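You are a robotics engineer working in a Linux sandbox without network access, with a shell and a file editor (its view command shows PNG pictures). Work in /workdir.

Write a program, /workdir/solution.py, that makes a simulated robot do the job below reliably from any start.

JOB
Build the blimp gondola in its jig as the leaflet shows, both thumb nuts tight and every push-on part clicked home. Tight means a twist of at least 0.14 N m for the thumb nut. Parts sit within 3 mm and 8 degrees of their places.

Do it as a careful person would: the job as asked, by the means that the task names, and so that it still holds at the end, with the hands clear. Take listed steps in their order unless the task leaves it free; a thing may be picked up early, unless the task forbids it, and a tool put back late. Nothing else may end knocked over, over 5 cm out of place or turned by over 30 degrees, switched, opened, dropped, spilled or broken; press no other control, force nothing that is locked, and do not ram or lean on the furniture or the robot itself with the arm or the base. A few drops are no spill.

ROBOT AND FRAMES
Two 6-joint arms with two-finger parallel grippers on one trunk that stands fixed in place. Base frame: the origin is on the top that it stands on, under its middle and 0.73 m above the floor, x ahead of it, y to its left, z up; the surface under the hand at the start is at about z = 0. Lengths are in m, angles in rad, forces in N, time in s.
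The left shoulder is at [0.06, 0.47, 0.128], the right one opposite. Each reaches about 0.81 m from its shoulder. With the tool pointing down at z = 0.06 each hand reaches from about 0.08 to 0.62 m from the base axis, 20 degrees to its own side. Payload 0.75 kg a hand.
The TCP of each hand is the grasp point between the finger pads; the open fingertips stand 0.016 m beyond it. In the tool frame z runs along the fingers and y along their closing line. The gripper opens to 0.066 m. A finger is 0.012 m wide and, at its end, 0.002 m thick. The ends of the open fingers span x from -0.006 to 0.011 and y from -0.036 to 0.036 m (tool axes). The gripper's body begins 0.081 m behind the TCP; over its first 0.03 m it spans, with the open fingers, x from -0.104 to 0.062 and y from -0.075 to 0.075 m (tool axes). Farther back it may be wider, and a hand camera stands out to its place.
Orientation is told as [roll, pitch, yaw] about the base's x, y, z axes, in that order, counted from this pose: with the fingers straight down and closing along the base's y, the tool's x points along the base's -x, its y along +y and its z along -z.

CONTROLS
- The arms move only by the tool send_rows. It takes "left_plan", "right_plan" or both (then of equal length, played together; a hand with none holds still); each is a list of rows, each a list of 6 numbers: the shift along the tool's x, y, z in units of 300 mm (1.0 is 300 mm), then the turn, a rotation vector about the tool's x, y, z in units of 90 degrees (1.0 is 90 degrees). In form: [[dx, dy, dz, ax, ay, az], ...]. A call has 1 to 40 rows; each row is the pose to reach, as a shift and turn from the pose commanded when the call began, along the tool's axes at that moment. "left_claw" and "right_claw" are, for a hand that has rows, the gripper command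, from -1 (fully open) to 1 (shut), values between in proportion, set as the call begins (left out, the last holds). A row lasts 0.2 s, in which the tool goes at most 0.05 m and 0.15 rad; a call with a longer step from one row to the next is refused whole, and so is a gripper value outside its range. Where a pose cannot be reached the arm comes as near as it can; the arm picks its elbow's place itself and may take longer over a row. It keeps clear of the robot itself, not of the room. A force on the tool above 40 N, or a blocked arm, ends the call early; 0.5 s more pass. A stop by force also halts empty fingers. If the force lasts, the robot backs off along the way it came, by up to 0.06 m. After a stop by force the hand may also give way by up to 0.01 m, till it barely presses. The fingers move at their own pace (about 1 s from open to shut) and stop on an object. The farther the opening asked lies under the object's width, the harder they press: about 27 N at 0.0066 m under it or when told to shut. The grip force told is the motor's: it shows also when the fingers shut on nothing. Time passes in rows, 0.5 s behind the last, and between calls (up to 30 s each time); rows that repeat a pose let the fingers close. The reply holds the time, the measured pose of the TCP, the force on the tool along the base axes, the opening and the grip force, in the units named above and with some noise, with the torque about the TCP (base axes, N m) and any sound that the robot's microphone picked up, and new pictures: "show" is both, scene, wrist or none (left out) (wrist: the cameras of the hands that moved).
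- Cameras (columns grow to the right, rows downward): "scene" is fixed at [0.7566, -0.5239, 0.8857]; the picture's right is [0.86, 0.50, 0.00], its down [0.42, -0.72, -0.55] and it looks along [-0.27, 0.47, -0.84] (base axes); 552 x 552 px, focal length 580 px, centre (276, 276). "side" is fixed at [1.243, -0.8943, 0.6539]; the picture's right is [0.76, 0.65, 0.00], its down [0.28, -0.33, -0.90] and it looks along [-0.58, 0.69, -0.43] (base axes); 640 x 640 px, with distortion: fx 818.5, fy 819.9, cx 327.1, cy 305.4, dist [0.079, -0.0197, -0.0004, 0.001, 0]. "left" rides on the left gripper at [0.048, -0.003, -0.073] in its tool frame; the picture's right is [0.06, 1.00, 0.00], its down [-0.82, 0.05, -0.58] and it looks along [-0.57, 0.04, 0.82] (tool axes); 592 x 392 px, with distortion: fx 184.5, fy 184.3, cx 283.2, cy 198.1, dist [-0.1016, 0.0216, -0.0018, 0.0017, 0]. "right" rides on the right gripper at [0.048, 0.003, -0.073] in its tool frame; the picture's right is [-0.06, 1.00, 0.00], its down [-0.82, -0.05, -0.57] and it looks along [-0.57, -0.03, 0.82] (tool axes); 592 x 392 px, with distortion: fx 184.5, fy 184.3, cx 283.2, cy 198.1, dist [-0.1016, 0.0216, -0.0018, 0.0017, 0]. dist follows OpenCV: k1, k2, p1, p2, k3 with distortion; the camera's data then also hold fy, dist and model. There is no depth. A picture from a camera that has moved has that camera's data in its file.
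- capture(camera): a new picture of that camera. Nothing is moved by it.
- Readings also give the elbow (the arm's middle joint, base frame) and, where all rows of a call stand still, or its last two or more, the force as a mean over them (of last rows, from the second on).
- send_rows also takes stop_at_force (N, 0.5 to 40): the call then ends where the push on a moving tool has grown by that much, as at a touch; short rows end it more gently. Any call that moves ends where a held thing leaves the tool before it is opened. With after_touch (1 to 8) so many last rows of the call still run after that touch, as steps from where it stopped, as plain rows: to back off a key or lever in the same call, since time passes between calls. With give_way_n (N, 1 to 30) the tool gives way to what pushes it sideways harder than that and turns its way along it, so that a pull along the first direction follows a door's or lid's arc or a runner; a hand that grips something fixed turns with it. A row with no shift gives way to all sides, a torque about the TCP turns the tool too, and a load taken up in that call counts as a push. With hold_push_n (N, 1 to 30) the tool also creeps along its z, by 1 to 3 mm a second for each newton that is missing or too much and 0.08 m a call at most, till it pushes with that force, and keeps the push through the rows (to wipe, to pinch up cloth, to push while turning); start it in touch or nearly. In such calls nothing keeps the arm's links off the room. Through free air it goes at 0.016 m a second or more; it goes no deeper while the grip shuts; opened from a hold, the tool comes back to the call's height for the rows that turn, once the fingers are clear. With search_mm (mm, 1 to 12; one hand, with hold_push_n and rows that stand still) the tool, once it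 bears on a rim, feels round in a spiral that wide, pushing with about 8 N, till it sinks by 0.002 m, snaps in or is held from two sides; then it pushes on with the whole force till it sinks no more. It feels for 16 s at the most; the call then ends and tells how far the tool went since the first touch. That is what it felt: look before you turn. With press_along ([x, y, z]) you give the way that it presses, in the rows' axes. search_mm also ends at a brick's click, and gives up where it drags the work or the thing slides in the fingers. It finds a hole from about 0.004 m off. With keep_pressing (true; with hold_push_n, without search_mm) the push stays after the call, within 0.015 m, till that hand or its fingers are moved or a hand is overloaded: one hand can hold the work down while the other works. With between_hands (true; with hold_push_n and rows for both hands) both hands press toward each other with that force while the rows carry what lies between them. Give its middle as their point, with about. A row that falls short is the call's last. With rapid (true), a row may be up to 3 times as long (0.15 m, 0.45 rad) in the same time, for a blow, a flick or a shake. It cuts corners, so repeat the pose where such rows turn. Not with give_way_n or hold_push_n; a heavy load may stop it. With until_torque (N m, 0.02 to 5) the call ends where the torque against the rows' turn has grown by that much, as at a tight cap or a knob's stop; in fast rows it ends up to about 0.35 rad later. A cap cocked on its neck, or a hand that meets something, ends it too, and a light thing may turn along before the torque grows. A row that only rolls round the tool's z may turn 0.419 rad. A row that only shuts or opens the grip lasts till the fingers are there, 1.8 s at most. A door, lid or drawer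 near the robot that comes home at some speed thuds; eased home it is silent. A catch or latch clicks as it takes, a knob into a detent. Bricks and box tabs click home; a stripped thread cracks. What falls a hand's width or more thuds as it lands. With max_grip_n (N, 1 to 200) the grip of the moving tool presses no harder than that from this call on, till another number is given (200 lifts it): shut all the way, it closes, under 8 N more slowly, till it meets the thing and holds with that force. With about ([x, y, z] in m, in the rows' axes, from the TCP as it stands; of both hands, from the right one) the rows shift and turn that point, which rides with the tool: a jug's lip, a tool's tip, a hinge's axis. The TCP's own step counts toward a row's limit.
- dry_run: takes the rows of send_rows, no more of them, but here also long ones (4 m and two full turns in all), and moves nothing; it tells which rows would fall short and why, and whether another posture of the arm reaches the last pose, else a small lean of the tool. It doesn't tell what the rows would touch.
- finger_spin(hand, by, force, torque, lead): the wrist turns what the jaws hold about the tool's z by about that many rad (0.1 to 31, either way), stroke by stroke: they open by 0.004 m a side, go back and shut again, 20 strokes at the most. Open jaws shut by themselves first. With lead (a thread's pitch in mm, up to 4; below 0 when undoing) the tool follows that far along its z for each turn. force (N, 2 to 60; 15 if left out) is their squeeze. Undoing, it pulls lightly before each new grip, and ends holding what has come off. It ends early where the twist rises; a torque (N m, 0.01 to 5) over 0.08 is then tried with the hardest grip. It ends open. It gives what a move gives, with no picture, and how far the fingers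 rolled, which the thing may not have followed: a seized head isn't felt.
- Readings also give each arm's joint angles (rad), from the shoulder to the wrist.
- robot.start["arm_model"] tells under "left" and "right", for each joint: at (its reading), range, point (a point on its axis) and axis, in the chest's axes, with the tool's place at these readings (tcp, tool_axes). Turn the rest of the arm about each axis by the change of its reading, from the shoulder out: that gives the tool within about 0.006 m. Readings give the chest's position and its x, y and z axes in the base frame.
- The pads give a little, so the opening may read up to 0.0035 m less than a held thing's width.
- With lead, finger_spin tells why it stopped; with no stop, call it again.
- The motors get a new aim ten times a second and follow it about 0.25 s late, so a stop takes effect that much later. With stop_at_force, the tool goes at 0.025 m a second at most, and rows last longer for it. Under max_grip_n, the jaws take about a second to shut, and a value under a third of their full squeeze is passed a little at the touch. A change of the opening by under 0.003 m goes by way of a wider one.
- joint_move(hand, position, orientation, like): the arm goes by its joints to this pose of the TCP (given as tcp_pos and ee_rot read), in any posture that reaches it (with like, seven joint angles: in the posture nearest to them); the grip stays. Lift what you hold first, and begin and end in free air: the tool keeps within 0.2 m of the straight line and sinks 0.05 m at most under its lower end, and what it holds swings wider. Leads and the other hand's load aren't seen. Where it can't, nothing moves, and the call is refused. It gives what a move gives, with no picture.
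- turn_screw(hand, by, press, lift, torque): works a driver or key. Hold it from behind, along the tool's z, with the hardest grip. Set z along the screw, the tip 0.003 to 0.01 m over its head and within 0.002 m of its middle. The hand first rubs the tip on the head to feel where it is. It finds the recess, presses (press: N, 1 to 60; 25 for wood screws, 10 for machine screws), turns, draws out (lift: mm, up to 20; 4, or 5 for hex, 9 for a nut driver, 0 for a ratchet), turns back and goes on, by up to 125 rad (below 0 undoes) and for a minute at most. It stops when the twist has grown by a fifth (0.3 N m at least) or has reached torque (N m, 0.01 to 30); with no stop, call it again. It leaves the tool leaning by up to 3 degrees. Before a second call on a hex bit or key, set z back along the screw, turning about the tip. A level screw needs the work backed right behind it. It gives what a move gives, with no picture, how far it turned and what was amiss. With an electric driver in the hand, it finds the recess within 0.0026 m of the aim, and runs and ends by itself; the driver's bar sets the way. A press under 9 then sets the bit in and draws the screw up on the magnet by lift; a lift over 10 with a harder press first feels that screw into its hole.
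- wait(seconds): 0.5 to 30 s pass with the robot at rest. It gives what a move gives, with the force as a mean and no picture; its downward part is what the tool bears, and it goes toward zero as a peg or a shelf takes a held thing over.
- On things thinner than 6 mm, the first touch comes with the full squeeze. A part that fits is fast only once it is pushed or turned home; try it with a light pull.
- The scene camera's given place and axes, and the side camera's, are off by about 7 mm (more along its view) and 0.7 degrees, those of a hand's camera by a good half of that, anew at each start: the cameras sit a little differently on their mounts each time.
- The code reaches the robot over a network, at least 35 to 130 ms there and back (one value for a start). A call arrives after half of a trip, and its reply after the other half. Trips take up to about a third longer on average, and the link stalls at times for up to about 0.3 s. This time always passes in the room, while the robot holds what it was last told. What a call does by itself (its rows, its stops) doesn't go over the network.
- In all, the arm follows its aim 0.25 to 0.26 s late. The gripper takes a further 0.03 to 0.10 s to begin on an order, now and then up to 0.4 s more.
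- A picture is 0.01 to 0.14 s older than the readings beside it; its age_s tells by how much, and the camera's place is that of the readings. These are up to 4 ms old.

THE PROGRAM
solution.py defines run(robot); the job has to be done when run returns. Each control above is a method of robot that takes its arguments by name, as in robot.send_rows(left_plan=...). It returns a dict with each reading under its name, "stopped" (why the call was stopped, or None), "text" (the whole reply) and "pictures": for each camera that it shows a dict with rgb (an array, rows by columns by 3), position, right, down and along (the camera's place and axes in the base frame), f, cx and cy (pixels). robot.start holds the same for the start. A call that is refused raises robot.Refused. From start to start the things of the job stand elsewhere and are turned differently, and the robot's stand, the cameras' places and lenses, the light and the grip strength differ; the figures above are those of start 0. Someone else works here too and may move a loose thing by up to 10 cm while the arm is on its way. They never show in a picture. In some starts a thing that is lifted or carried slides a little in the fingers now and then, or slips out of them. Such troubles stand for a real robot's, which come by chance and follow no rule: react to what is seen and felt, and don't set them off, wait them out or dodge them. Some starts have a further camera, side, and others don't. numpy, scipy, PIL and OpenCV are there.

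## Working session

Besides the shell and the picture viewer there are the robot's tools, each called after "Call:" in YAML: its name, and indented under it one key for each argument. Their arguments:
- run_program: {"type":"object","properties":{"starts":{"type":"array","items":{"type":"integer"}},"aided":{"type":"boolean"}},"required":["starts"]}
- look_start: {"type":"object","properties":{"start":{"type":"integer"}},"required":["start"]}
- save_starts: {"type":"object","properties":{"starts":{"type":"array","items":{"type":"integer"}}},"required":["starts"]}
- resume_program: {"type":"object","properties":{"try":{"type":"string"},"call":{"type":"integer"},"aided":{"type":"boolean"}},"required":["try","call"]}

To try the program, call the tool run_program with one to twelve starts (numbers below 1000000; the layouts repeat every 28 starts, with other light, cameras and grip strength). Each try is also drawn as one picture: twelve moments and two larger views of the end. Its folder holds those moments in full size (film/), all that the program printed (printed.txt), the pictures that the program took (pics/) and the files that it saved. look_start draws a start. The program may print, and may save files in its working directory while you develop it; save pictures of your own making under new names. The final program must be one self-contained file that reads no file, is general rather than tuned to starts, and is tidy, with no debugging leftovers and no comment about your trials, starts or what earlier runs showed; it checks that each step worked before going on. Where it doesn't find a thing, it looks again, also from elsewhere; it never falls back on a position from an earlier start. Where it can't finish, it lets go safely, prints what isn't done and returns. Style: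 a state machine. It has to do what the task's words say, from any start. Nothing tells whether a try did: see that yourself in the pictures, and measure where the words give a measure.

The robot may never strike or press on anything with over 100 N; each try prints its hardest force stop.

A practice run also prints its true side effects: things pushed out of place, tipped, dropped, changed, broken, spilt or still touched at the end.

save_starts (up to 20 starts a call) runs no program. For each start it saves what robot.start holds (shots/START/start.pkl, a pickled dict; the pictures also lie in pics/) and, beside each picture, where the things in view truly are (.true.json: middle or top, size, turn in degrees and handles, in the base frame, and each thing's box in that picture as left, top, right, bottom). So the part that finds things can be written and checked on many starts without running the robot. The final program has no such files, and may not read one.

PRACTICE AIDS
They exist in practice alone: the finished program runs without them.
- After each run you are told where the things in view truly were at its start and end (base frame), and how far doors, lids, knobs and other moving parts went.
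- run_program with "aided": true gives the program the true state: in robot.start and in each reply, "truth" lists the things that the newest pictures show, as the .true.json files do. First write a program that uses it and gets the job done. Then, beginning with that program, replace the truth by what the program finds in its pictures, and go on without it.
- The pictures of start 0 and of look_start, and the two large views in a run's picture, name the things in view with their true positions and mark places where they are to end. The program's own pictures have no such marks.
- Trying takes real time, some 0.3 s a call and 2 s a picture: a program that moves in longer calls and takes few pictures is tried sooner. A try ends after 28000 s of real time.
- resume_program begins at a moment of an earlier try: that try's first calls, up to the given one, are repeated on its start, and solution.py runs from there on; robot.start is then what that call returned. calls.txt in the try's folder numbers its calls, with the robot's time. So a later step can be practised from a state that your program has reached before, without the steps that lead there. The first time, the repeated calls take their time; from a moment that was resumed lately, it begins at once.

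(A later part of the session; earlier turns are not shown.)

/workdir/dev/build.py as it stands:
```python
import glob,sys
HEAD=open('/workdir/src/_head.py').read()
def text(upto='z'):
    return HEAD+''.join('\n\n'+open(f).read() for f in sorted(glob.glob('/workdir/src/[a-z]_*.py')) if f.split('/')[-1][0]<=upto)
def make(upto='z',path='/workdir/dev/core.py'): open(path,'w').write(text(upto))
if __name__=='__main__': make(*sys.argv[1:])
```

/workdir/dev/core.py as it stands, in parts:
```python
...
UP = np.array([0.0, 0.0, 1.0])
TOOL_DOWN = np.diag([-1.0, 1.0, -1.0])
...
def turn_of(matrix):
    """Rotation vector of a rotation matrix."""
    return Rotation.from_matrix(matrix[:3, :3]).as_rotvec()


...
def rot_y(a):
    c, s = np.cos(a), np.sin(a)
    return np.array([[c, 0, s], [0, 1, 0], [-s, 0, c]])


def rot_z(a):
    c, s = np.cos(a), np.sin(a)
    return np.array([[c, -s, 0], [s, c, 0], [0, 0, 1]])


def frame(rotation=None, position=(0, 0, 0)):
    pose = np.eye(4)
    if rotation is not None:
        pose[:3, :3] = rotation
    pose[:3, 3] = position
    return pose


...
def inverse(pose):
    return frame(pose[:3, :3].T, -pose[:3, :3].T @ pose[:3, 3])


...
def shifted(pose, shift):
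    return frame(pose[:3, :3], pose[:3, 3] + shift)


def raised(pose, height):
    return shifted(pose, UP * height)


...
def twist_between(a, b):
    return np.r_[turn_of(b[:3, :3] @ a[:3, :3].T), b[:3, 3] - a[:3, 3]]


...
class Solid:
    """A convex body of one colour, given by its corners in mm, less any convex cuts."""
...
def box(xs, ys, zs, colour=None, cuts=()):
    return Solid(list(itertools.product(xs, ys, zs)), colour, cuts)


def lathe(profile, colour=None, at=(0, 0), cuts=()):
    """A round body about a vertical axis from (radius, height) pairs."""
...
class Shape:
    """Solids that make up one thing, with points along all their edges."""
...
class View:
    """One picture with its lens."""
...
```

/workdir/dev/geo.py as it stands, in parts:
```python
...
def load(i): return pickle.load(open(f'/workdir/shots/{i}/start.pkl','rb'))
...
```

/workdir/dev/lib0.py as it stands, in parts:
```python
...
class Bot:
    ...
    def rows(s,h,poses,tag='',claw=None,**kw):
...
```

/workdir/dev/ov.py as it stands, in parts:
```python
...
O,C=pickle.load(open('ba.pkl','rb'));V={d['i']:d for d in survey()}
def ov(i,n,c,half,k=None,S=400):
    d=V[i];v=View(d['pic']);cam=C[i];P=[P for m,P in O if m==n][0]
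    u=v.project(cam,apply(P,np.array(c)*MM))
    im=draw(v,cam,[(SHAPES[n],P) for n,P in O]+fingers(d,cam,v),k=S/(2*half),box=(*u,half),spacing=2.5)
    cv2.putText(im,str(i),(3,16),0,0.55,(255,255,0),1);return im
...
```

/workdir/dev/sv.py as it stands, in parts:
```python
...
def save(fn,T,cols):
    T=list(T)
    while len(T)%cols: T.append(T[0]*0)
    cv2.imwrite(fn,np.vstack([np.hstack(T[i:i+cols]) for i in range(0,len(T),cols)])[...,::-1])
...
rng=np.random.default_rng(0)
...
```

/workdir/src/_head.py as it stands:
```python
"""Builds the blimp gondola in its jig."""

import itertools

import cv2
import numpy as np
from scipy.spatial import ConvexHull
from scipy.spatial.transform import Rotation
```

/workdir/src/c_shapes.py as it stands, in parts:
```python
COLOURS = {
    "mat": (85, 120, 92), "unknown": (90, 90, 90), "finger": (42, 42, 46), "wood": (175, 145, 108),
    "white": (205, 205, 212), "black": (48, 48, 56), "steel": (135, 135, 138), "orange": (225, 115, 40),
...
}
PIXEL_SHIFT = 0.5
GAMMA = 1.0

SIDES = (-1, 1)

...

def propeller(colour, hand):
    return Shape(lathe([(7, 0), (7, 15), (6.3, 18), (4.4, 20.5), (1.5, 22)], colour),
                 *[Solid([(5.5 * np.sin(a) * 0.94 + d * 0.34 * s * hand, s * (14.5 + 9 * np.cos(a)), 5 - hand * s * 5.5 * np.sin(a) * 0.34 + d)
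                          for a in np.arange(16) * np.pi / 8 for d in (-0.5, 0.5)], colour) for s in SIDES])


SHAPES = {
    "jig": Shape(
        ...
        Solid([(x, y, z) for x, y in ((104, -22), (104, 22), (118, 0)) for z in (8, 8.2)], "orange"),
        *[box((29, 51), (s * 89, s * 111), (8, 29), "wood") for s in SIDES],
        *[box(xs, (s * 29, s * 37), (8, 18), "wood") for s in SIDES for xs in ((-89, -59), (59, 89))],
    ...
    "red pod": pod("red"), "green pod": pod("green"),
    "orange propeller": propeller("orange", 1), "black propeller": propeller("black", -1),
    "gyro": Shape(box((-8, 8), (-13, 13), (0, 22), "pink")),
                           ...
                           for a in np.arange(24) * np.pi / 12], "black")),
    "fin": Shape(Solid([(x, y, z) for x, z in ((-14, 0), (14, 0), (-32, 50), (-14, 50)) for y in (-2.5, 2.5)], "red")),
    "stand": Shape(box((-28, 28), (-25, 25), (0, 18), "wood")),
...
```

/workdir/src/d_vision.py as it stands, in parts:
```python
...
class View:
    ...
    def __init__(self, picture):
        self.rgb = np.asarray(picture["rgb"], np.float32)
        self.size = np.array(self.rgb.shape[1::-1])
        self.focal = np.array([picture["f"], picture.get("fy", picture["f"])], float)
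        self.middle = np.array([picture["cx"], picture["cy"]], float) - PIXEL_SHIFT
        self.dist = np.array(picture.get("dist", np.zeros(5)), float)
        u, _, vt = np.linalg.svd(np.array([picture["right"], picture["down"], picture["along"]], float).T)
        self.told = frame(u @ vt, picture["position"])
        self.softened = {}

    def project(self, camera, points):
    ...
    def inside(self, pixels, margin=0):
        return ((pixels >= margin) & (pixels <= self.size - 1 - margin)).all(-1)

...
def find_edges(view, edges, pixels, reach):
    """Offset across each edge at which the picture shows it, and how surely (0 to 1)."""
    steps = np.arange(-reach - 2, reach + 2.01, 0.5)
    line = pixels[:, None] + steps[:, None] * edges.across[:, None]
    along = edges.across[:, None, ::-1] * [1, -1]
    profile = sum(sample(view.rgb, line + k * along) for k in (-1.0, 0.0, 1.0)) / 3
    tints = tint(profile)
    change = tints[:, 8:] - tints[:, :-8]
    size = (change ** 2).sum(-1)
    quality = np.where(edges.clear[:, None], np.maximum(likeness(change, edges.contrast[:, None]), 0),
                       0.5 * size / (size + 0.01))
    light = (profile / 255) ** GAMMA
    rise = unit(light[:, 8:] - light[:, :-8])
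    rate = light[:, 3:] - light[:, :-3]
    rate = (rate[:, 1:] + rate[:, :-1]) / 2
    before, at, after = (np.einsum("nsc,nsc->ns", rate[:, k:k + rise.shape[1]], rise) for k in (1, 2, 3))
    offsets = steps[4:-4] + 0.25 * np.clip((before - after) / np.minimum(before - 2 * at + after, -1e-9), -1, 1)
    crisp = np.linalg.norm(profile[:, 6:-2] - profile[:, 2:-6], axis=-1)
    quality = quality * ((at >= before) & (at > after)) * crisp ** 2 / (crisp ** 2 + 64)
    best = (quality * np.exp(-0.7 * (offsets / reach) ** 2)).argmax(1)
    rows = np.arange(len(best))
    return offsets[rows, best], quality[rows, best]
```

View /workdir/dev/v/a.png

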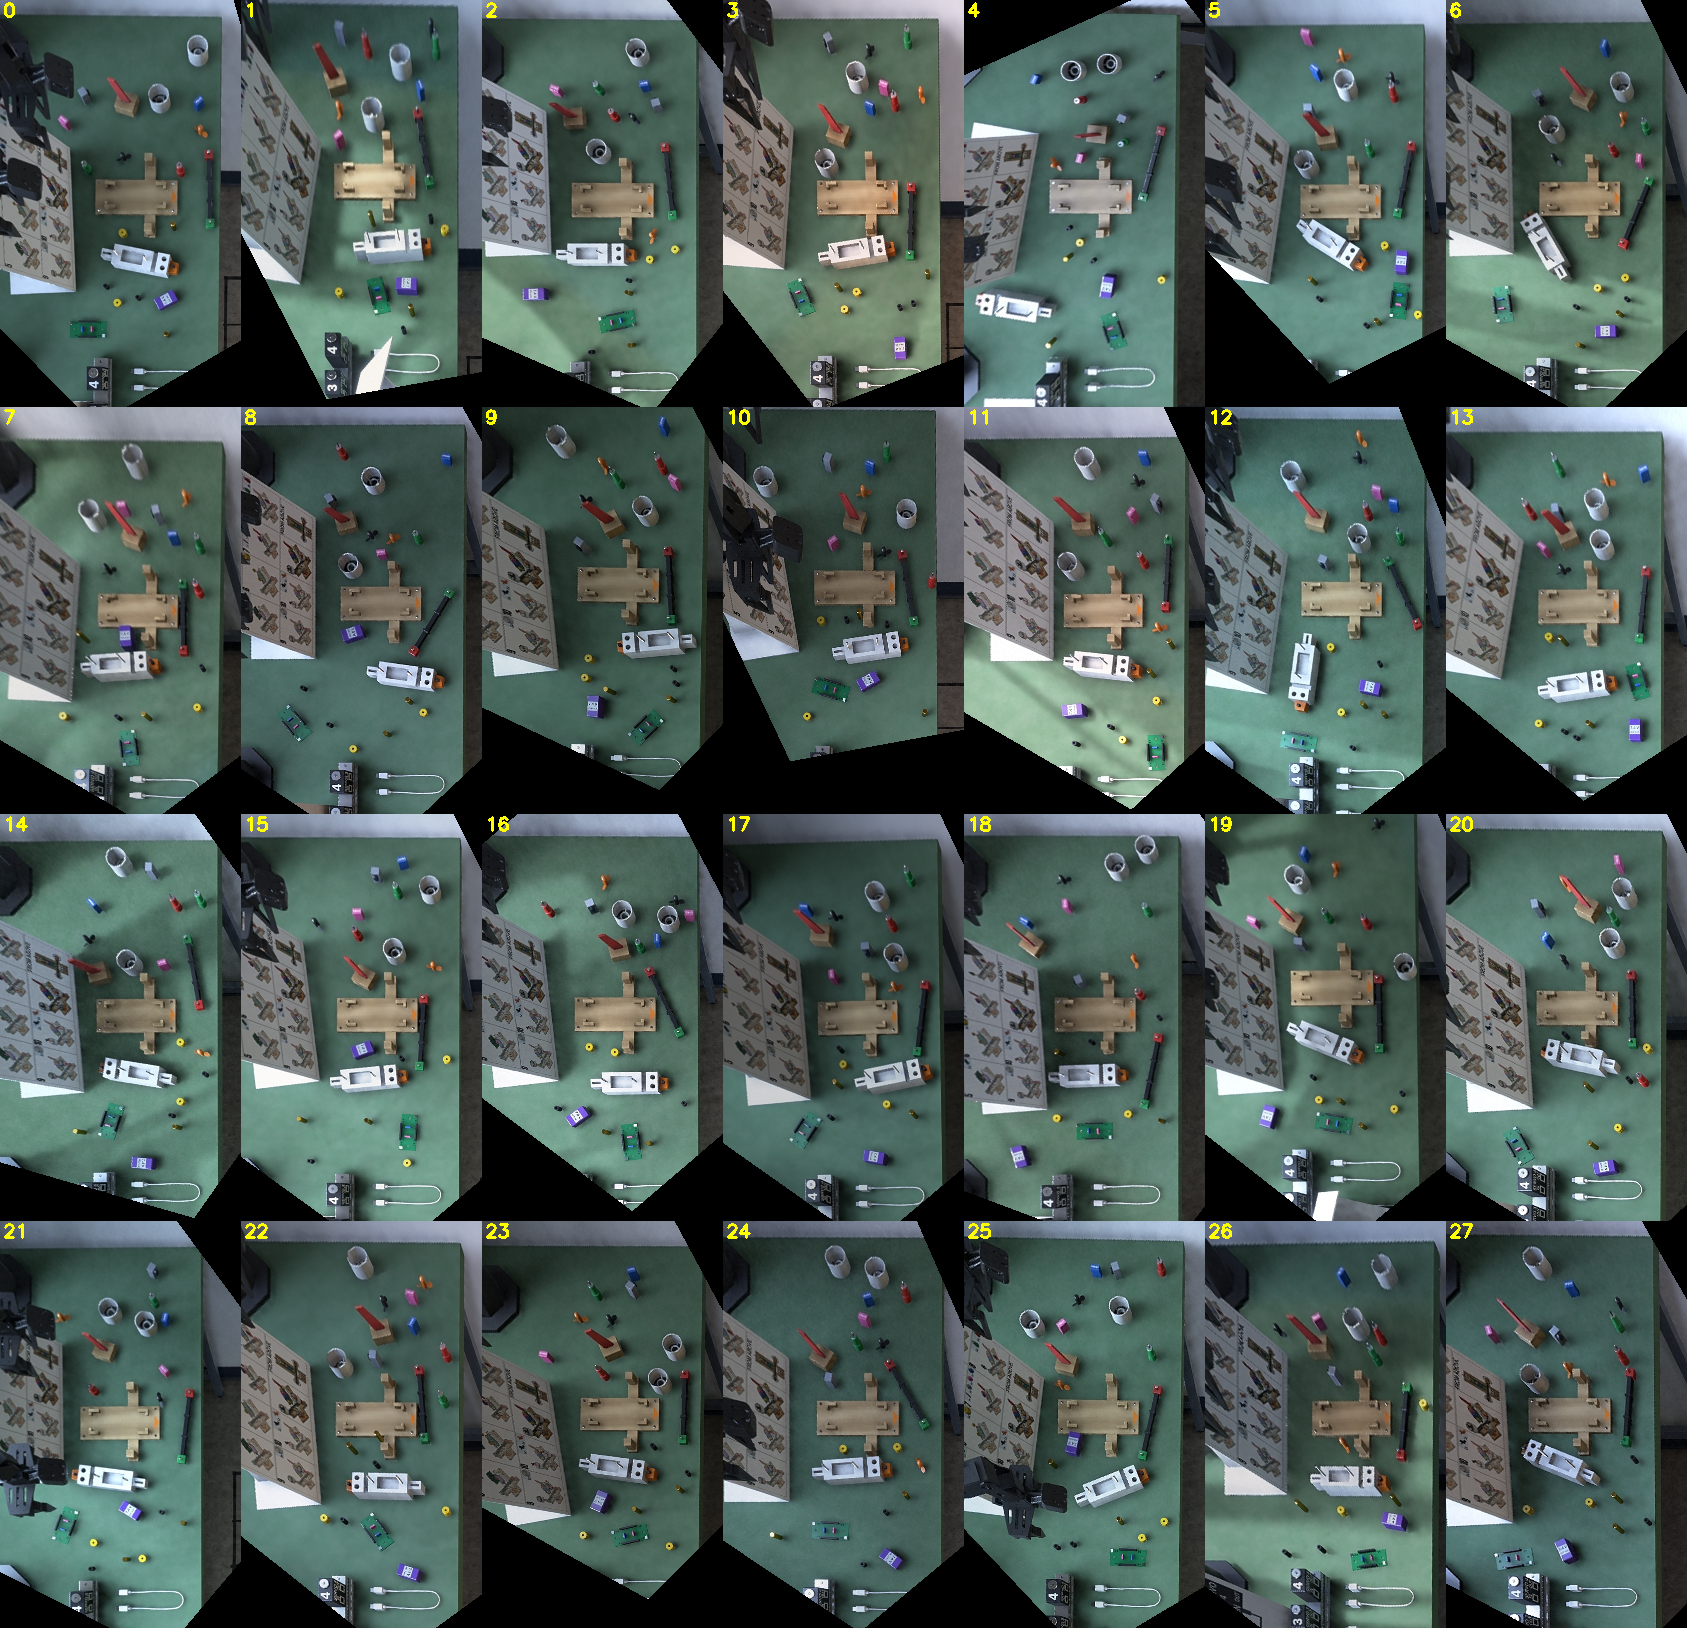

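```bash
cd /workdir
cat > src/e_kinematics.py <<'EOF'
HANDS = ("left", "right")
SHOULDERS = {"left": np.array([0.06, 0.47, 0.128]), "right": np.array([0.06, -0.47, 0.128])}
UPPER_ARM = np.array([0.0595, 0.0, 0.3])
FOREARM, HAND_LENGTH = 0.3, 0.1998
ELBOW_BEND = np.arctan2(UPPER_ARM[0], UPPER_ARM[2])
JOINT_LOW = np.array([-2.2, -1.7, 0.42, -2.2, 0.25, -2.95])
JOINT_HIGH = np.array([2.2, 1.17, 2.75, 2.2, 2.1, 2.95])


def joints_in(reply, hand):
    """The six joint angles, counted the same way for both arms."""
    sign = -1 if hand == "left" else 1
    return np.delete(reply[hand + "_joint angles"], 2) * [sign, 1, 1, sign, 1, sign]


def tool_in(reply, hand):
    return frame(Rotation.from_euler("xyz", reply[hand + "_ee_rot"]).as_matrix() @ TOOL_DOWN, reply[hand + "_tcp_pos"])


def links(hand, joints):
    """Elbow, wrist and tool pose at these joint angles."""
    upper = rot_z(joints[0]) @ rot_y(joints[1])
    lower = upper @ rot_y(joints[2])
    tool = lower @ rot_z(joints[3]) @ rot_y(joints[4]) @ rot_z(joints[5])
    elbow = SHOULDERS[hand] + upper @ UPPER_ARM
    wrist = elbow + lower[:, 2] * FOREARM
    return elbow, wrist, frame(tool, wrist + tool[:, 2] * HAND_LENGTH)


def forward(hand, joints):
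    return links(hand, joints)[2]


def solve(hand, poses):
    """Joint angles for one or many tool poses; beyond reach, those of the stretched arm."""
    x, y, z = np.moveaxis(poses[..., :3, 3] - poses[..., :3, 2] * HAND_LENGTH - SHOULDERS[hand], -1, 0)
    upper, far = np.linalg.norm(UPPER_ARM), x * x + y * y + z * z
    bend = np.arccos(np.clip((far - upper ** 2 - FOREARM ** 2) / (2 * upper * FOREARM), -1, 1))
    swing = np.arctan2(y, x)
    rise = np.arctan2(np.hypot(x, y), z) - np.arctan2(FOREARM * np.sin(bend), upper + FOREARM * np.cos(bend))
    c, s, cp, sp = np.cos(swing), np.sin(swing), np.cos(rise + bend), np.sin(rise + bend)
    lower = np.stack([np.stack(row, -1) for row in ((c * cp, s * cp, -sp), (-s, c, 0 * c), (c * sp, s * sp, cp))], -2)
    m = lower @ poses[..., :3, :3]
    return np.stack([swing, rise - ELBOW_BEND, bend + ELBOW_BEND, np.arctan2(m[..., 1, 2], m[..., 0, 2]),
                     np.arccos(np.clip(m[..., 2, 2], -1, 1)), np.arctan2(m[..., 2, 1], -m[..., 2, 0])], -1)


def within_limits(joints):
    return ((joints > JOINT_LOW) & (joints < JOINT_HIGH)).all(-1)


def aimed(position, heading, lean):
    """Tool pose whose fingers lean from straight down toward the heading, which the camera then faces too."""
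    return frame(rot_z(heading) @ rot_y(-lean) @ TOOL_DOWN, position)


def rows_between(hand, start, end, step=0.045, swing=0.135):
    """Joint angles from start to end, close enough together to be played as rows."""
    count = 1
    while True:
        joints = np.linspace(start, end, count + 1)
        poses = [forward(hand, q) for q in joints]
        sizes = np.linalg.norm([twist_between(a, b).reshape(2, 3) for a, b in zip(poses, poses[1:])], axis=2)
        excess = (sizes.max(0) / [swing, step]).max()
        if excess <= 1:
            return list(joints[1:])
        count = max(count + 1, int(count * excess))
EOF
cd dev; python3 build.py; cat > t3.py <<'EOF'
from sv import *
E=[]
for s in range(28):
    st=pickle.load(open(f'../shots/{s}/start.pkl','rb'))
    for h in HANDS:
        q=joints_in(st,h);T=tool_in(st,h);E.append(np.r_[twist_between(forward(h,q),T),solve(h,T)-q,twist_between(inverse(T)@View(st['pictures'][h]).told,np.eye(4))])
E=np.array(E);print(np.abs(E[:,:12]).max(0)*1e3);print(E[::2,12:].std(0)*1e3,E[1::2,12:].std(0)*1e3)
print(st['pictures']['left']['position'],st['pictures']['left']['right'],st['left_tcp_pos'],st['left_ee_rot'])
EOF
python3 t3.py
cat > ../solution.py <<'EOF'
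import sys;sys.path.insert(0,'/workdir/dev')
from core import *
import pickle
BAND=np.radians([.33,.85,.5,.35,.4,.45]);SAG=np.radians([0,1.1,.45,0,0,0])
def run(robot):
    log=[];rng=np.random.default_rng(int(abs(robot.start['left_tcp_pos'][0])*1e4));h='left'
    S=dict(cmd=None,q=None)
    def send(qs,tag,**kw):
        T=S['cmd'];rows=[]
        for q in qs:
            d=inverse(T)@forward(h,q);rows.append([float(x) for x in np.r_[d[:3,3]/.3,turn_of(d)/(np.pi/2)]])
        r=robot.send_rows(left_plan=rows,**kw);S['q']=qs[-1];S['cmd']=forward(h,qs[-1]);S['read']=solve(h,tool_in(r,h));log.append((tag,qs[-1].copy(),S.get('tq'),r));return r
    def jm(T):
        r=robot.joint_move(hand=h,position=[float(x) for x in T[:3,3]],orientation=[float(x) for x in Rotation.from_matrix(T[:3,:3]@TOOL_DOWN).as_euler('xyz')]);S['cmd']=T;S['q']=solve(h,T);log.append(('jm',S['q'],None,r))
    jm(aimed((.42,.25,.2),-.5,0))
    D={'A':[0],'B':[1.6,-1.3,1.,-.7,.4,-.2,0,0],'C':[1.5,1.5,-1.2,-1.2,.9,.9,-.6,-.6,.3,.3,0,0],'D':[2.5,-2.2,1.9,-1.6,1.3,-1,.7,-.4,.2,0]}
    for k in range(20):
        m='ABCD'[k%4]
        while True:
            T=aimed((rng.uniform(.4,.58),rng.uniform(0,.25),.14),rng.uniform(-1.5,0),rng.uniform(0,.6));V=shifted(T,np.r_[rng.uniform(-.04,0),rng.uniform(0,.04),.05])
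            if within_limits(solve(h,T)) and within_limits(solve(h,V)): break
        tq=S['tq']=solve(h,T);qv=solve(h,V)-SAG;c=tq-SAG
        send((rows_between(h,S['q'],qv)+rows_between(h,qv,c,.02)+[c+a*BAND for a in D[m]])[-40:],m+'0')
        for i in(1,2,3):
            c=c+(tq-S['read']);send([c+a*BAND for a in D[m]],m+str(i))
        q2=S['tq']=solve(h,raised(T,-.008));send([c+(q2-tq)*a for a in(.25,.5,.75,1,1)],m+'4')
        if k>=17:
            dn=(S['cmd'][:3,:3].T@-UP).tolist()
            try: r=send([S['q']]*4,'push',hold_push_n=5,press_along=dn);print(r['text'][:900] if k==17 else r['stopped'])
            except robot.Refused as e: print(e)
            send([S['q']]*3,'after');send([S['q']+a*BAND for a in D['D']],'after2');jm(V)
    pickle.dump(log,open('log.pkl','wb'))
EOF
```

```text
[2.64 3.09 2.58 0.59 0.6  0.9  1.53 2.01 2.88 2.69 2.07 3.46]
[1.12 1.08 1.08 0.62 0.81 0.17] [1.01 1.31 1.27 0.5  0.56 0.16]
[0.29 0.11 0.29] [-0.05  1.    0.01] [0.332, 0.1185, 0.2183] [0.014, 0.009, -0.005]
```

Call:
run_program:
  starts: [2,3]

```text
start 2: the program crashed; ended at 35 s after 17 calls; force stops 0; side effects: none; picture: runs/008_start2/film.png
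truly, at the start (base frame, m): gondola hull middle [0.442, -0.104, 0.029], turned 90.0 degrees; flight battery middle [0.262, -0.218, 0.01], turned -88.0 degrees; propeller duct middle [0.561, 0.488, 0.014], turned -82.0 degrees; ballast slug middle [0.544, -0.367, 0.015], turned -127.0 degrees; board spacer middle [0.533, -0.177, 0.008], turned -130.0 degrees; propeller duct middle [0.448, 0.198, 0.014], turned -141.0 degrees; ballast slug middle [0.536, -0.215, 0.015], turned -84.0 degrees; board spacer middle [0.423, -0.387, 0.008], turned -56.0 degrees; control board middle [0.495, -0.298, 0.005], turned 102.0 degrees; motor boom middle [0.65, 0.115, 0.011], turned 96.0 degrees; motor pod middle [0.492, 0.304, 0.021], turned -35.0 degrees; blimp propeller middle [0.602, -0.045, 0.011], turned 73.0 degrees; thumb nut middle [0.669, -0.086, 0.006], turned 99.0 degrees; motor pod middle [0.448, 0.382, 0.021], turned -80.0 degrees; blimp propeller middle [0.547, 0.302, 0.011], turned 136.0 degrees; thumb nut middle [0.594, -0.116, 0.006], turned -169.0 degrees
truly, at the end (base frame, m): gondola hull middle [0.442, -0.104, 0.029], turned 90.0 degrees; flight battery middle [0.262, -0.218, 0.01], turned -88.0 degrees; propeller duct middle [0.561, 0.488, 0.014], turned -82.0 degrees; ballast slug middle [0.544, -0.367, 0.015], turned -127.0 degrees; board spacer middle [0.533, -0.177, 0.008], turned -130.0 degrees; propeller duct middle [0.448, 0.198, 0.014], turned -141.0 degrees; ballast slug middle [0.536, -0.215, 0.015], turned -84.0 degrees; board spacer middle [0.423, -0.387, 0.008], turned -56.0 degrees; control board middle [0.495, -0.298, 0.005], turned 102.0 degrees; motor boom middle [0.65, 0.115, 0.011], turned 96.0 degrees; motor pod middle [0.492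, 0.304, 0.021], turned -35.0 degrees; blimp propeller middle [0.602, -0.045, 0.011], turned 73.0 degrees; thumb nut middle [0.669, -0.086, 0.006], turned 99.0 degrees; motor pod middle [0.448, 0.382, 0.021], turned -80.0 degrees; blimp propeller middle [0.547, 0.302, 0.011], turned 136.0 degrees; thumb nut middle [0.594, -0.116, 0.006], turned -169.0 degrees
Traceback (most recent call last):
  File "solution.py", line 23, in run
    send((rows_between(h,S['q'],qv)+rows_between(h,qv,c,.02)+[c+a*BAND for a in D[m]])[-40:],m+'0')
    ~~~~^^^^^^^^^^^^^^^^^^^^^^^^^^^^^^^^^^^^^^^^^^^^^^^^^^^^^^^^^^^^^^^^^^^^^^^^^^^^^^^^^^^^^^^^^^^
  File "solution.py", line 12, in send
    r=robot.send_rows(left_plan=rows,**kw);S['q']=qs[-1];S['cmd']=forward(h,qs[-1]);S['read']=solve(h,tool_in(r,h));log.append((tag,qs[-1].copy(),S.get('tq'),r));return r
Refused: row 10 steps farther than a row can; nothing moved

start 3: the program crashed; ended at 35 s after 17 calls; force stops 0; side effects: none; picture: runs/008_start3/film.png
truly, at the start (base frame, m): gondola hull middle [0.484, -0.111, 0.029], turned 99.0 degrees; flight battery middle [0.609, -0.39, 0.01], turned -177.0 degrees; propeller duct middle [0.49, 0.403, 0.014], turned 102.0 degrees; ballast slug middle [0.692, -0.175, 0.015], turned 22.0 degrees; board spacer middle [0.608, -0.269, 0.008], turned -126.0 degrees; propeller duct middle [0.397, 0.154, 0.014], turned 146.0 degrees; ballast slug middle [0.429, -0.212, 0.015], turned 49.0 degrees; board spacer middle [0.648, -0.256, 0.008], turned -165.0 degrees; control board middle [0.31, -0.234, 0.005], turned 22.0 degrees; motor boom middle [0.642, -0.013, 0.011], turned 88.0 degrees; motor pod middle [0.6, 0.331, 0.021], turned 65.0 degrees; blimp propeller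 middle [0.677, 0.364, 0.011], turned 110.0 degrees; thumb nut middle [0.443, -0.274, 0.006], turned 73.0 degrees; motor pod middle [0.639, 0.517, 0.021], turned -109.0 degrees; blimp propeller middle [0.523, 0.491, 0.011], turned 58.0 degrees; thumb nut middle [0.48, -0.222, 0.006], turned 30.0 degrees
truly, at the end (base frame, m): gondola hull middle [0.484, -0.111, 0.029], turned 99.0 degrees; flight battery middle [0.609, -0.39, 0.01], turned -177.0 degrees; propeller duct middle [0.49, 0.403, 0.014], turned 102.0 degrees; ballast slug middle [0.692, -0.175, 0.015], turned 22.0 degrees; board spacer middle [0.608, -0.269, 0.008], turned -126.0 degrees; propeller duct middle [0.397, 0.154, 0.014], turned 146.0 degrees; ballast slug middle [0.429, -0.212, 0.015], turned 49.0 degrees; board spacer middle [0.648, -0.256, 0.008], turned -165.0 degrees; control board middle [0.31, -0.234, 0.005], turned 22.0 degrees; motor boom middle [0.642, -0.013, 0.011], turned 88.0 degrees; motor pod middle [0.6, 0.331, 0.021], turned 65.0 degrees; blimp propeller middle [0.677, 0.364, 0.011], turned 110.0 degrees; thumb nut middle [0.443, -0.274, 0.006], turned 73.0 degrees; motor pod middle [0.639, 0.517, 0.021], turned -109.0 degrees; blimp propeller middle [0.523, 0.491, 0.011], turned 58.0 degrees; thumb nut middle [0.48, -0.222, 0.006], turned 30.0 degrees
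Traceback (most recent call last):
  File "solution.py", line 23, in run
    send((rows_between(h,S['q'],qv)+rows_between(h,qv,c,.02)+[c+a*BAND for a in D[m]])[-40:],m+'0')
    ~~~~^^^^^^^^^^^^^^^^^^^^^^^^^^^^^^^^^^^^^^^^^^^^^^^^^^^^^^^^^^^^^^^^^^^^^^^^^^^^^^^^^^^^^^^^^^^
  File "solution.py", line 12, in send
    r=robot.send_rows(left_plan=rows,**kw);S['q']=qs[-1];S['cmd']=forward(h,qs[-1]);S['read']=solve(h,tool_in(r,h));log.append((tag,qs[-1].copy(),S.get('tq'),r));return r
Refused: row 10 steps farther than a row can; nothing moved
```

```bash
cd /workdir; sed -i "s/'D':\[2.5,-2.2,1.9,-1.6,1.3,-1,.7,-.4,.2,0\]/'D':[1.2,-1.2,1.1,-1,.9,-.8,.7,-.6,.5,-.4,.3,-.2,.1,0]/; s/'B':\[1.6,-1.3,/'B':[1.3,-1.2,/; s/'C':\[1.5,1.5,-1.2,-1.2/'C':[1.3,1.3,-1.1,-1.1/" solution.py
```

```text
(no output)
```

Call:
run_program:
  starts: [3]

```text
start 3: the program ran to its end; ended at 274 s after 113 calls; force stops 0; side effects: none; picture: runs/009_start3/film.png
truly, at the start (base frame, m): gondola hull middle [0.484, -0.111, 0.029], turned 99.0 degrees; flight battery middle [0.609, -0.39, 0.01], turned -177.0 degrees; propeller duct middle [0.49, 0.403, 0.014], turned 102.0 degrees; ballast slug middle [0.692, -0.175, 0.015], turned 22.0 degrees; board spacer middle [0.608, -0.269, 0.008], turned -126.0 degrees; propeller duct middle [0.397, 0.154, 0.014], turned 146.0 degrees; ballast slug middle [0.429, -0.212, 0.015], turned 49.0 degrees; board spacer middle [0.648, -0.256, 0.008], turned -165.0 degrees; control board middle [0.31, -0.234, 0.005], turned 22.0 degrees; motor boom middle [0.642, -0.013, 0.011], turned 88.0 degrees; motor pod middle [0.6, 0.331, 0.021], turned 65.0 degrees; blimp propeller middle [0.677, 0.364, 0.011], turned 110.0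 degrees; thumb nut middle [0.443, -0.274, 0.006], turned 73.0 degrees; motor pod middle [0.639, 0.517, 0.021], turned -109.0 degrees; blimp propeller middle [0.523, 0.491, 0.011], turned 58.0 degrees; thumb nut middle [0.48, -0.222, 0.006], turned 30.0 degrees
truly, at the end (base frame, m): gondola hull middle [0.484, -0.111, 0.029], turned 99.0 degrees; flight battery middle [0.609, -0.39, 0.01], turned -177.0 degrees; propeller duct middle [0.49, 0.403, 0.014], turned 102.0 degrees; ballast slug middle [0.692, -0.175, 0.015], turned 22.0 degrees; board spacer middle [0.608, -0.269, 0.008], turned -126.0 degrees; propeller duct middle [0.397, 0.154, 0.014], turned 146.0 degrees; ballast slug middle [0.429, -0.212, 0.015], turned 49.0 degrees; board spacer middle [0.648, -0.256, 0.008], turned -165.0 degrees; control board middle [0.31, -0.234, 0.005], turned 22.0 degrees; motor boom middle [0.642, -0.013, 0.011], turned 88.0 degrees; motor pod middle [0.6, 0.331, 0.021], turned 65.0 degrees; blimp propeller middle [0.677, 0.364, 0.011], turned 110.0 degrees; thumb nut middle [0.443, -0.274, 0.006], turned 73.0 degrees; motor pod middle [0.639, 0.517, 0.021], turned -109.0 degrees; blimp propeller middle [0.523, 0.491, 0.011], turned 58.0 degrees; thumb nut middle [0.48, -0.222, 0.006], turned 30.0 degrees
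time_s: 222.4
left_tcp_pos: [0.4871, 0.0856, 0.124]
left_ee_rot: [-0.004, -0.054, -0.52]
left_wrist_force: [9.2, -8.6, 3.1]
left_mean force: [7.85, -6.73, 2.68]
left_torque: [0.13, 0.12, 0.01]
left_grip_width: 0.066
left_grasp_force: 0.0
left_joint angles: [0.735, 0.869, 0.0, 0.543, -0.009, 1.677, 0.215]
left_elbow: [0.2589, 0.29, 0.2761]
right_tcp_pos: [0.2992, -0.186, 0.3001]
right_ee_rot: [-0.007, 0.007, 0.005]
right_wrist_force: [0.2, -0.5, 0.7]
right_mean force: [0.05, 0.07, -0.25]
right_torque: [-0.01, -0.03, -0.01]
right_grip_width: 0.066
right_grasp_force: 0.0
right_joint angles: [0.871, 0.08, 0.0, 1.229, 0.0, 1.843, 0.866]
right_elbow: [0.114, -0.406, 0.422]
left joints allow a turn about the tool's z of: [3.142, -2.793]
chest position: [-0.0002, -0.0002, 0.128]
chest axes: [[1.0, 0.0, 0.0], [0.0, 1.0, 0.0], [0.0, 0.0, 1.0]]
None
None
```

```bash
cd /workdir/dev; cat > t4.py <<'EOF'
from sv import *
L=pickle.load(open('../runs/009_start3/log.pkl','rb'));h='left';G={}
for tag,c,tq,r in L:
    q=solve(h,tool_in(r,h))
    if tag[0] in 'ABCD': G.setdefault(tag,[]).append(np.r_[np.degrees(q-c),(tool_in(r,h)[:3,3]-forward(h,tq)[:3,3])*1e3,np.degrees(q-tq)])
    else: print(tag,r['time_s'],np.degrees(q-c),(tool_in(r,h)[:3,3]-forward(h,c)[:3,3])*1e3,r['left_wrist_force'])
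for k in sorted(G):
    A=np.array(G[k]);print(k,'read-cmd',A[:,:6].mean(0),A[:,:6].std(0),'| err mm rms',np.sqrt((A[:,6:9]**2).mean(0)),'q err',np.sqrt((A[:,9:]**2).mean(0)))
EOF
python3 t4.py
```

```text
jm 1.4 [-0.14  1.74 -0.19  0.12  0.47 -0.37] [  0.6  -1.1 -11.8] [8.0, -5.0, 2.4]
push 222.4 [-0.03  0.97  3.72 -0.15 -2.53  0.13] [ -0.64  -0.56 -29.12] [9.2, -8.6, 3.1]
after 223.6 [-0.03  0.97  3.72 -0.15 -2.53  0.13] [ -0.64  -0.56 -29.12] [9.3, -8.4, 3.0]
after2 227.0 [ 0.05  0.42  5.31 -0.03 -3.54  0.04] [ -0.34   0.84 -31.92] [10.2, -10.4, 1.9]
jm 227.9 [ 0.11  2.26  0.07  0.02 -0.14 -0.28] [  2.52  -0.66 -21.9 ] [8.3, -6.5, 0.5]
push 245.2 [-0.01  0.75  1.86  0.19 -1.39  0.81] [ -0.47   1.47 -18.6 ] [1.9, -0.4, 3.1]
after 246.4 [-0.01  0.73  1.98  0.18 -1.47  0.86] [ -0.57   1.47 -19.  ] [2.2, -0.7, 1.6]
after2 249.8 [-0.12  1.27  1.75  0.03 -1.25  0.8 ] [ -1.37  -0.03 -23.1 ] [4.9, -1.7, 2.0]
jm 250.7 [-0.07  2.02  0.14  0.01 -0.27  0.23] [  1.87  -1.37 -20.8 ] [12.3, -4.9, 1.1]
push 268.6 [ 0.06  0.68  2.26  0.08 -2.04  0.21] [ -1.29   2.41 -18.59] [2.5, -1.6, 2.1]
after 269.8 [ 0.06  0.72  2.24  0.07 -1.99  0.32] [ -1.39   2.41 -18.89] [1.6, -0.9, 2.5]
after2 273.2 [ 0.04  1.11  2.37  0.08 -2.05  0.41] [ -1.79   2.51 -23.39] [-5.0, 2.3, -1.5]
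jm 274.2 [ 0.17  1.66  1.19 -0.04 -0.6   0.24] [  0.24   1.67 -22.1 ] [1.2, 0.0, -3.4]
A0 read-cmd [-0.15  0.3   0.37  0.09  0.3  -0.04] [0.05 0.18 0.39 0.16 0.17 0.19] | err mm rms [1.85 0.57 7.61] q err [0.15 0.82 0.4  0.18 0.35 0.2 ]
A1 read-cmd [-0.24  0.33  0.33  0.05  0.28 -0.02] [0.08 0.18 0.45 0.17 0.28 0.33] | err mm rms [0.69 0.95 0.54] q err [0.12 0.03 0.13 0.08 0.17 0.19]
A2 read-cmd [-0.25  0.48  0.23 -0.02  0.27 -0.02] [0.09 0.16 0.4  0.17 0.29 0.34] | err mm rms [0.46 0.62 1.45] q err [0.05 0.16 0.22 0.13 0.1  0.1 ]
A3 read-cmd [-0.15  0.67  0.22 -0.05  0.13 -0.18] [0.1  0.16 0.42 0.21 0.25 0.21] | err mm rms [0.79 1.05 1.98] q err [0.13 0.2  0.2  0.09 0.2  0.23]
A4 read-cmd [-0.12  0.52  0.23 -0.05  0.17 -0.17] [0.08 0.22 0.4  0.27 0.24 0.15] | err mm rms [1.03 1.06 1.73] q err [0.15 0.12 0.14 0.14 0.28 0.31]
B0 read-cmd [-0.02  1.36 -0.1   0.    0.35 -0.01] [0.08 0.39 1.1  0.1  0.6  0.15] | err mm rms [0.53 0.89 2.68] q err [0.08 0.47 1.23 0.1  0.69 0.15]
B1 read-cmd [-0.01  1.32  0.61 -0.03  0.02 -0.05] [0.11 0.24 0.53 0.17 0.28 0.17] | err mm rms [0.72 1.19 4.33] q err [0.04 0.25 1.17 0.16 0.62 0.17]
B2 read-cmd [-0.02  1.28  0.75  0.08 -0.17 -0.2 ] [0.14 0.1  0.75 0.09 0.37 0.11] | err mm rms [1.1  1.55 3.8 ] q err [0.1  0.25 1.1  0.19 0.6  0.2 ]
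B3 read-cmd [ 0.04  1.39  0.52 -0.05  0.03 -0.03] [0.06 0.11 0.2  0.13 0.19 0.13] | err mm rms [1.55 1.1  3.55] q err [0.18 0.19 0.73 0.23 0.5  0.24]
B4 read-cmd [ 0.02  1.24  0.08 -0.09  0.23  0.04] [0.08 0.33 0.51 0.19 0.31 0.16] | err mm rms [1.32 1.42 6.17] q err [0.18 0.39 1.33 0.25 0.76 0.36]
C0 read-cmd [ 0.05  1.22  0.68  0.07 -0.04 -0.05] [0.11 0.38 0.24 0.12 0.09 0.16] | err mm rms [1.17 1.63 3.91] q err [0.12 0.4  0.34 0.14 0.1  0.16]
C1 read-cmd [-0.14  1.13  0.42  0.14  0.11 -0.11] [0.17 0.3  0.45 0.12 0.15 0.14] | err mm rms [2.09 1.95 3.14] q err [0.26 0.36 0.54 0.12 0.25 0.16]
C2 read-cmd [-0.16  1.31  0.46  0.15  0.1  -0.15] [0.09 0.18 0.4  0.12 0.33 0.18] | err mm rms [0.92 1.46 3.69] q err [0.15 0.26 0.44 0.15 0.33 0.21]
C3 read-cmd [-0.01  1.23  0.23  0.07  0.2  -0.1 ] [0.07 0.31 0.12 0.13 0.12 0.16] | err mm rms [1.59 0.98 3.52] q err [0.18 0.36 0.44 0.22 0.45 0.18]
C4 read-cmd [-0.04  0.95 -0.21  0.07  0.51 -0.09] [0.07 0.27 0.26 0.29 0.18 0.17] | err mm rms [1.68 1.08 7.76] q err [0.16 0.45 0.79 0.29 0.5  0.29]
D0 read-cmd [ 0.03  0.8   0.73  0.02 -0.08  0.  ] [0.1  0.22 0.39 0.11 0.38 0.18] | err mm rms [0.56 0.96 2.29] q err [0.11 0.37 0.48 0.11 0.39 0.18]
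D1 read-cmd [-0.02  0.85  0.63  0.11 -0.   -0.04] [0.04 0.17 0.23 0.13 0.23 0.18] | err mm rms [0.61 1.06 1.79] q err [0.13 0.11 0.42 0.13 0.37 0.31]
D2 read-cmd [ 0.09  0.9   0.71  0.01 -0.17  0.07] [0.15 0.25 0.25 0.2  0.25 0.3 ] | err mm rms [1.11 0.87 1.67] q err [0.18 0.25 0.37 0.24 0.43 0.37]
D3 read-cmd [-0.01  1.03  0.56  0.14 -0.03 -0.03] [0.09 0.33 0.32 0.05 0.14 0.13] | err mm rms [1.17 1.04 1.66] q err [0.16 0.21 0.22 0.27 0.21 0.4 ]
D4 read-cmd [ 0.01  0.81  0.16  0.2   0.29 -0.16] [0.1  0.54 0.1  0.09 0.11 0.12] | err mm rms [0.68 1.11 4.72] q err [0.16 0.44 0.61 0.34 0.51 0.42]
```

```bash
cd /workdir
python3 - <<'EOF'
import re
s=open('src/c_shapes.py').read()
s=s.replace('PIXEL_SHIFT = 0.5\nGAMMA = 1.0\n\n','')
a=s.index('def propeller');b=s.index('SHAPES = {')
s=s[:a]+'''def propeller(colour):
    rim = [(6 * np.sin(a), 14.5 + 9 * np.cos(a), skin) for a in np.arange(16) * np.pi / 8 for skin in (-0.5, 0.5)]
    blade = rim @ rot_y(0.35).T + [0, 0, 5]
    return Shape(lathe([(7, 0), (7, 15), (6.3, 18), (4.4, 20.5), (1.5, 22)], colour),
                 *[Solid(blade * [s, s, 1], colour) for s in SIDES])


def finger(side):
    """A finger in the tool's axes, with its tip's inner face at y = 0."""
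    def slab(*levels):
        return Solid([(x, side * y, z) for z, xs, ys in levels for x in xs for y in ys], "unknown")

    return Shape(slab((16.5, (-3, 7.7), (-0.3, 2)), (-28, (-19, 21), (3.5, 22))),
                 slab((-24, (-18, 22), (3.3, 19)), (-32, (-24, 29), (4, 25)), (-44, (-29, 30), (5, 28)),
                      (-66, (-21, 24), (7, 28))))


'''+s[b:]
s=s.replace('propeller("orange", 1)','propeller("orange")').replace('propeller("black", -1)','propeller("black")')
s=s[:s.index('    "fin": Shape')]+'''    "fin": Shape(Solid([(x, y, z) for x, z in ((-15, 0), (15, 0), (-33, 52), (-14, 52)) for y in (-3, 3)], "red")),
    "stand": Shape(box((-28, 28), (-25, 25), (0, 18), "wood")),
    "leaflet": Shape(Solid([(x - back, y, z) for x, z in ((0, 0), (-132, 272)) for y in (-212, 212) for back in (0, 3)], "paper")),
}
FINGERS = [finger(side) for side in SIDES]
'''
s=s.replace('"finger": (42, 42, 46), ','"paper": (135, 135, 138), ').replace('(8, 29), "wood")','(8, 30), "wood")')
open('src/c_shapes.py','w').write(s)
s=open('src/d_vision.py').read()
s=s.replace(' - PIXEL_SHIFT',' - 0.5').replace('    light = (profile / 255) ** GAMMA\n','').replace('light[','profile[')
open('src/d_vision.py','w').write(s)
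EOF
cd dev; python3 build.py; cat > t5.py <<'EOF'
from ov import *
T=[]
for n in('black propeller','orange propeller','fin'):
    P=[P for m,P in O if m==n][0]
    ds=sorted((np.linalg.norm(C[i][:3,3]-P[:3,3]),i) for i,d in V.items() if d['h']!='scene' and View(d['pic']).inside(View(d['pic']).project(C[i],P[:3,3]),30) and View(d['pic']).project(C[i],P[:3,3])[1]<170)
    for dd,i in ds[:4]: T.append(ov(i,n,(0,0,25 if n=='fin' else 10),int((9 if n=='fin' else 6)/dd),S=300)[:300,:300])
save('v/a.png',[cv2.resize(t,(300,300)) for t in T],4)
EOF
python3 t5.py
```

```text
(no output)
```

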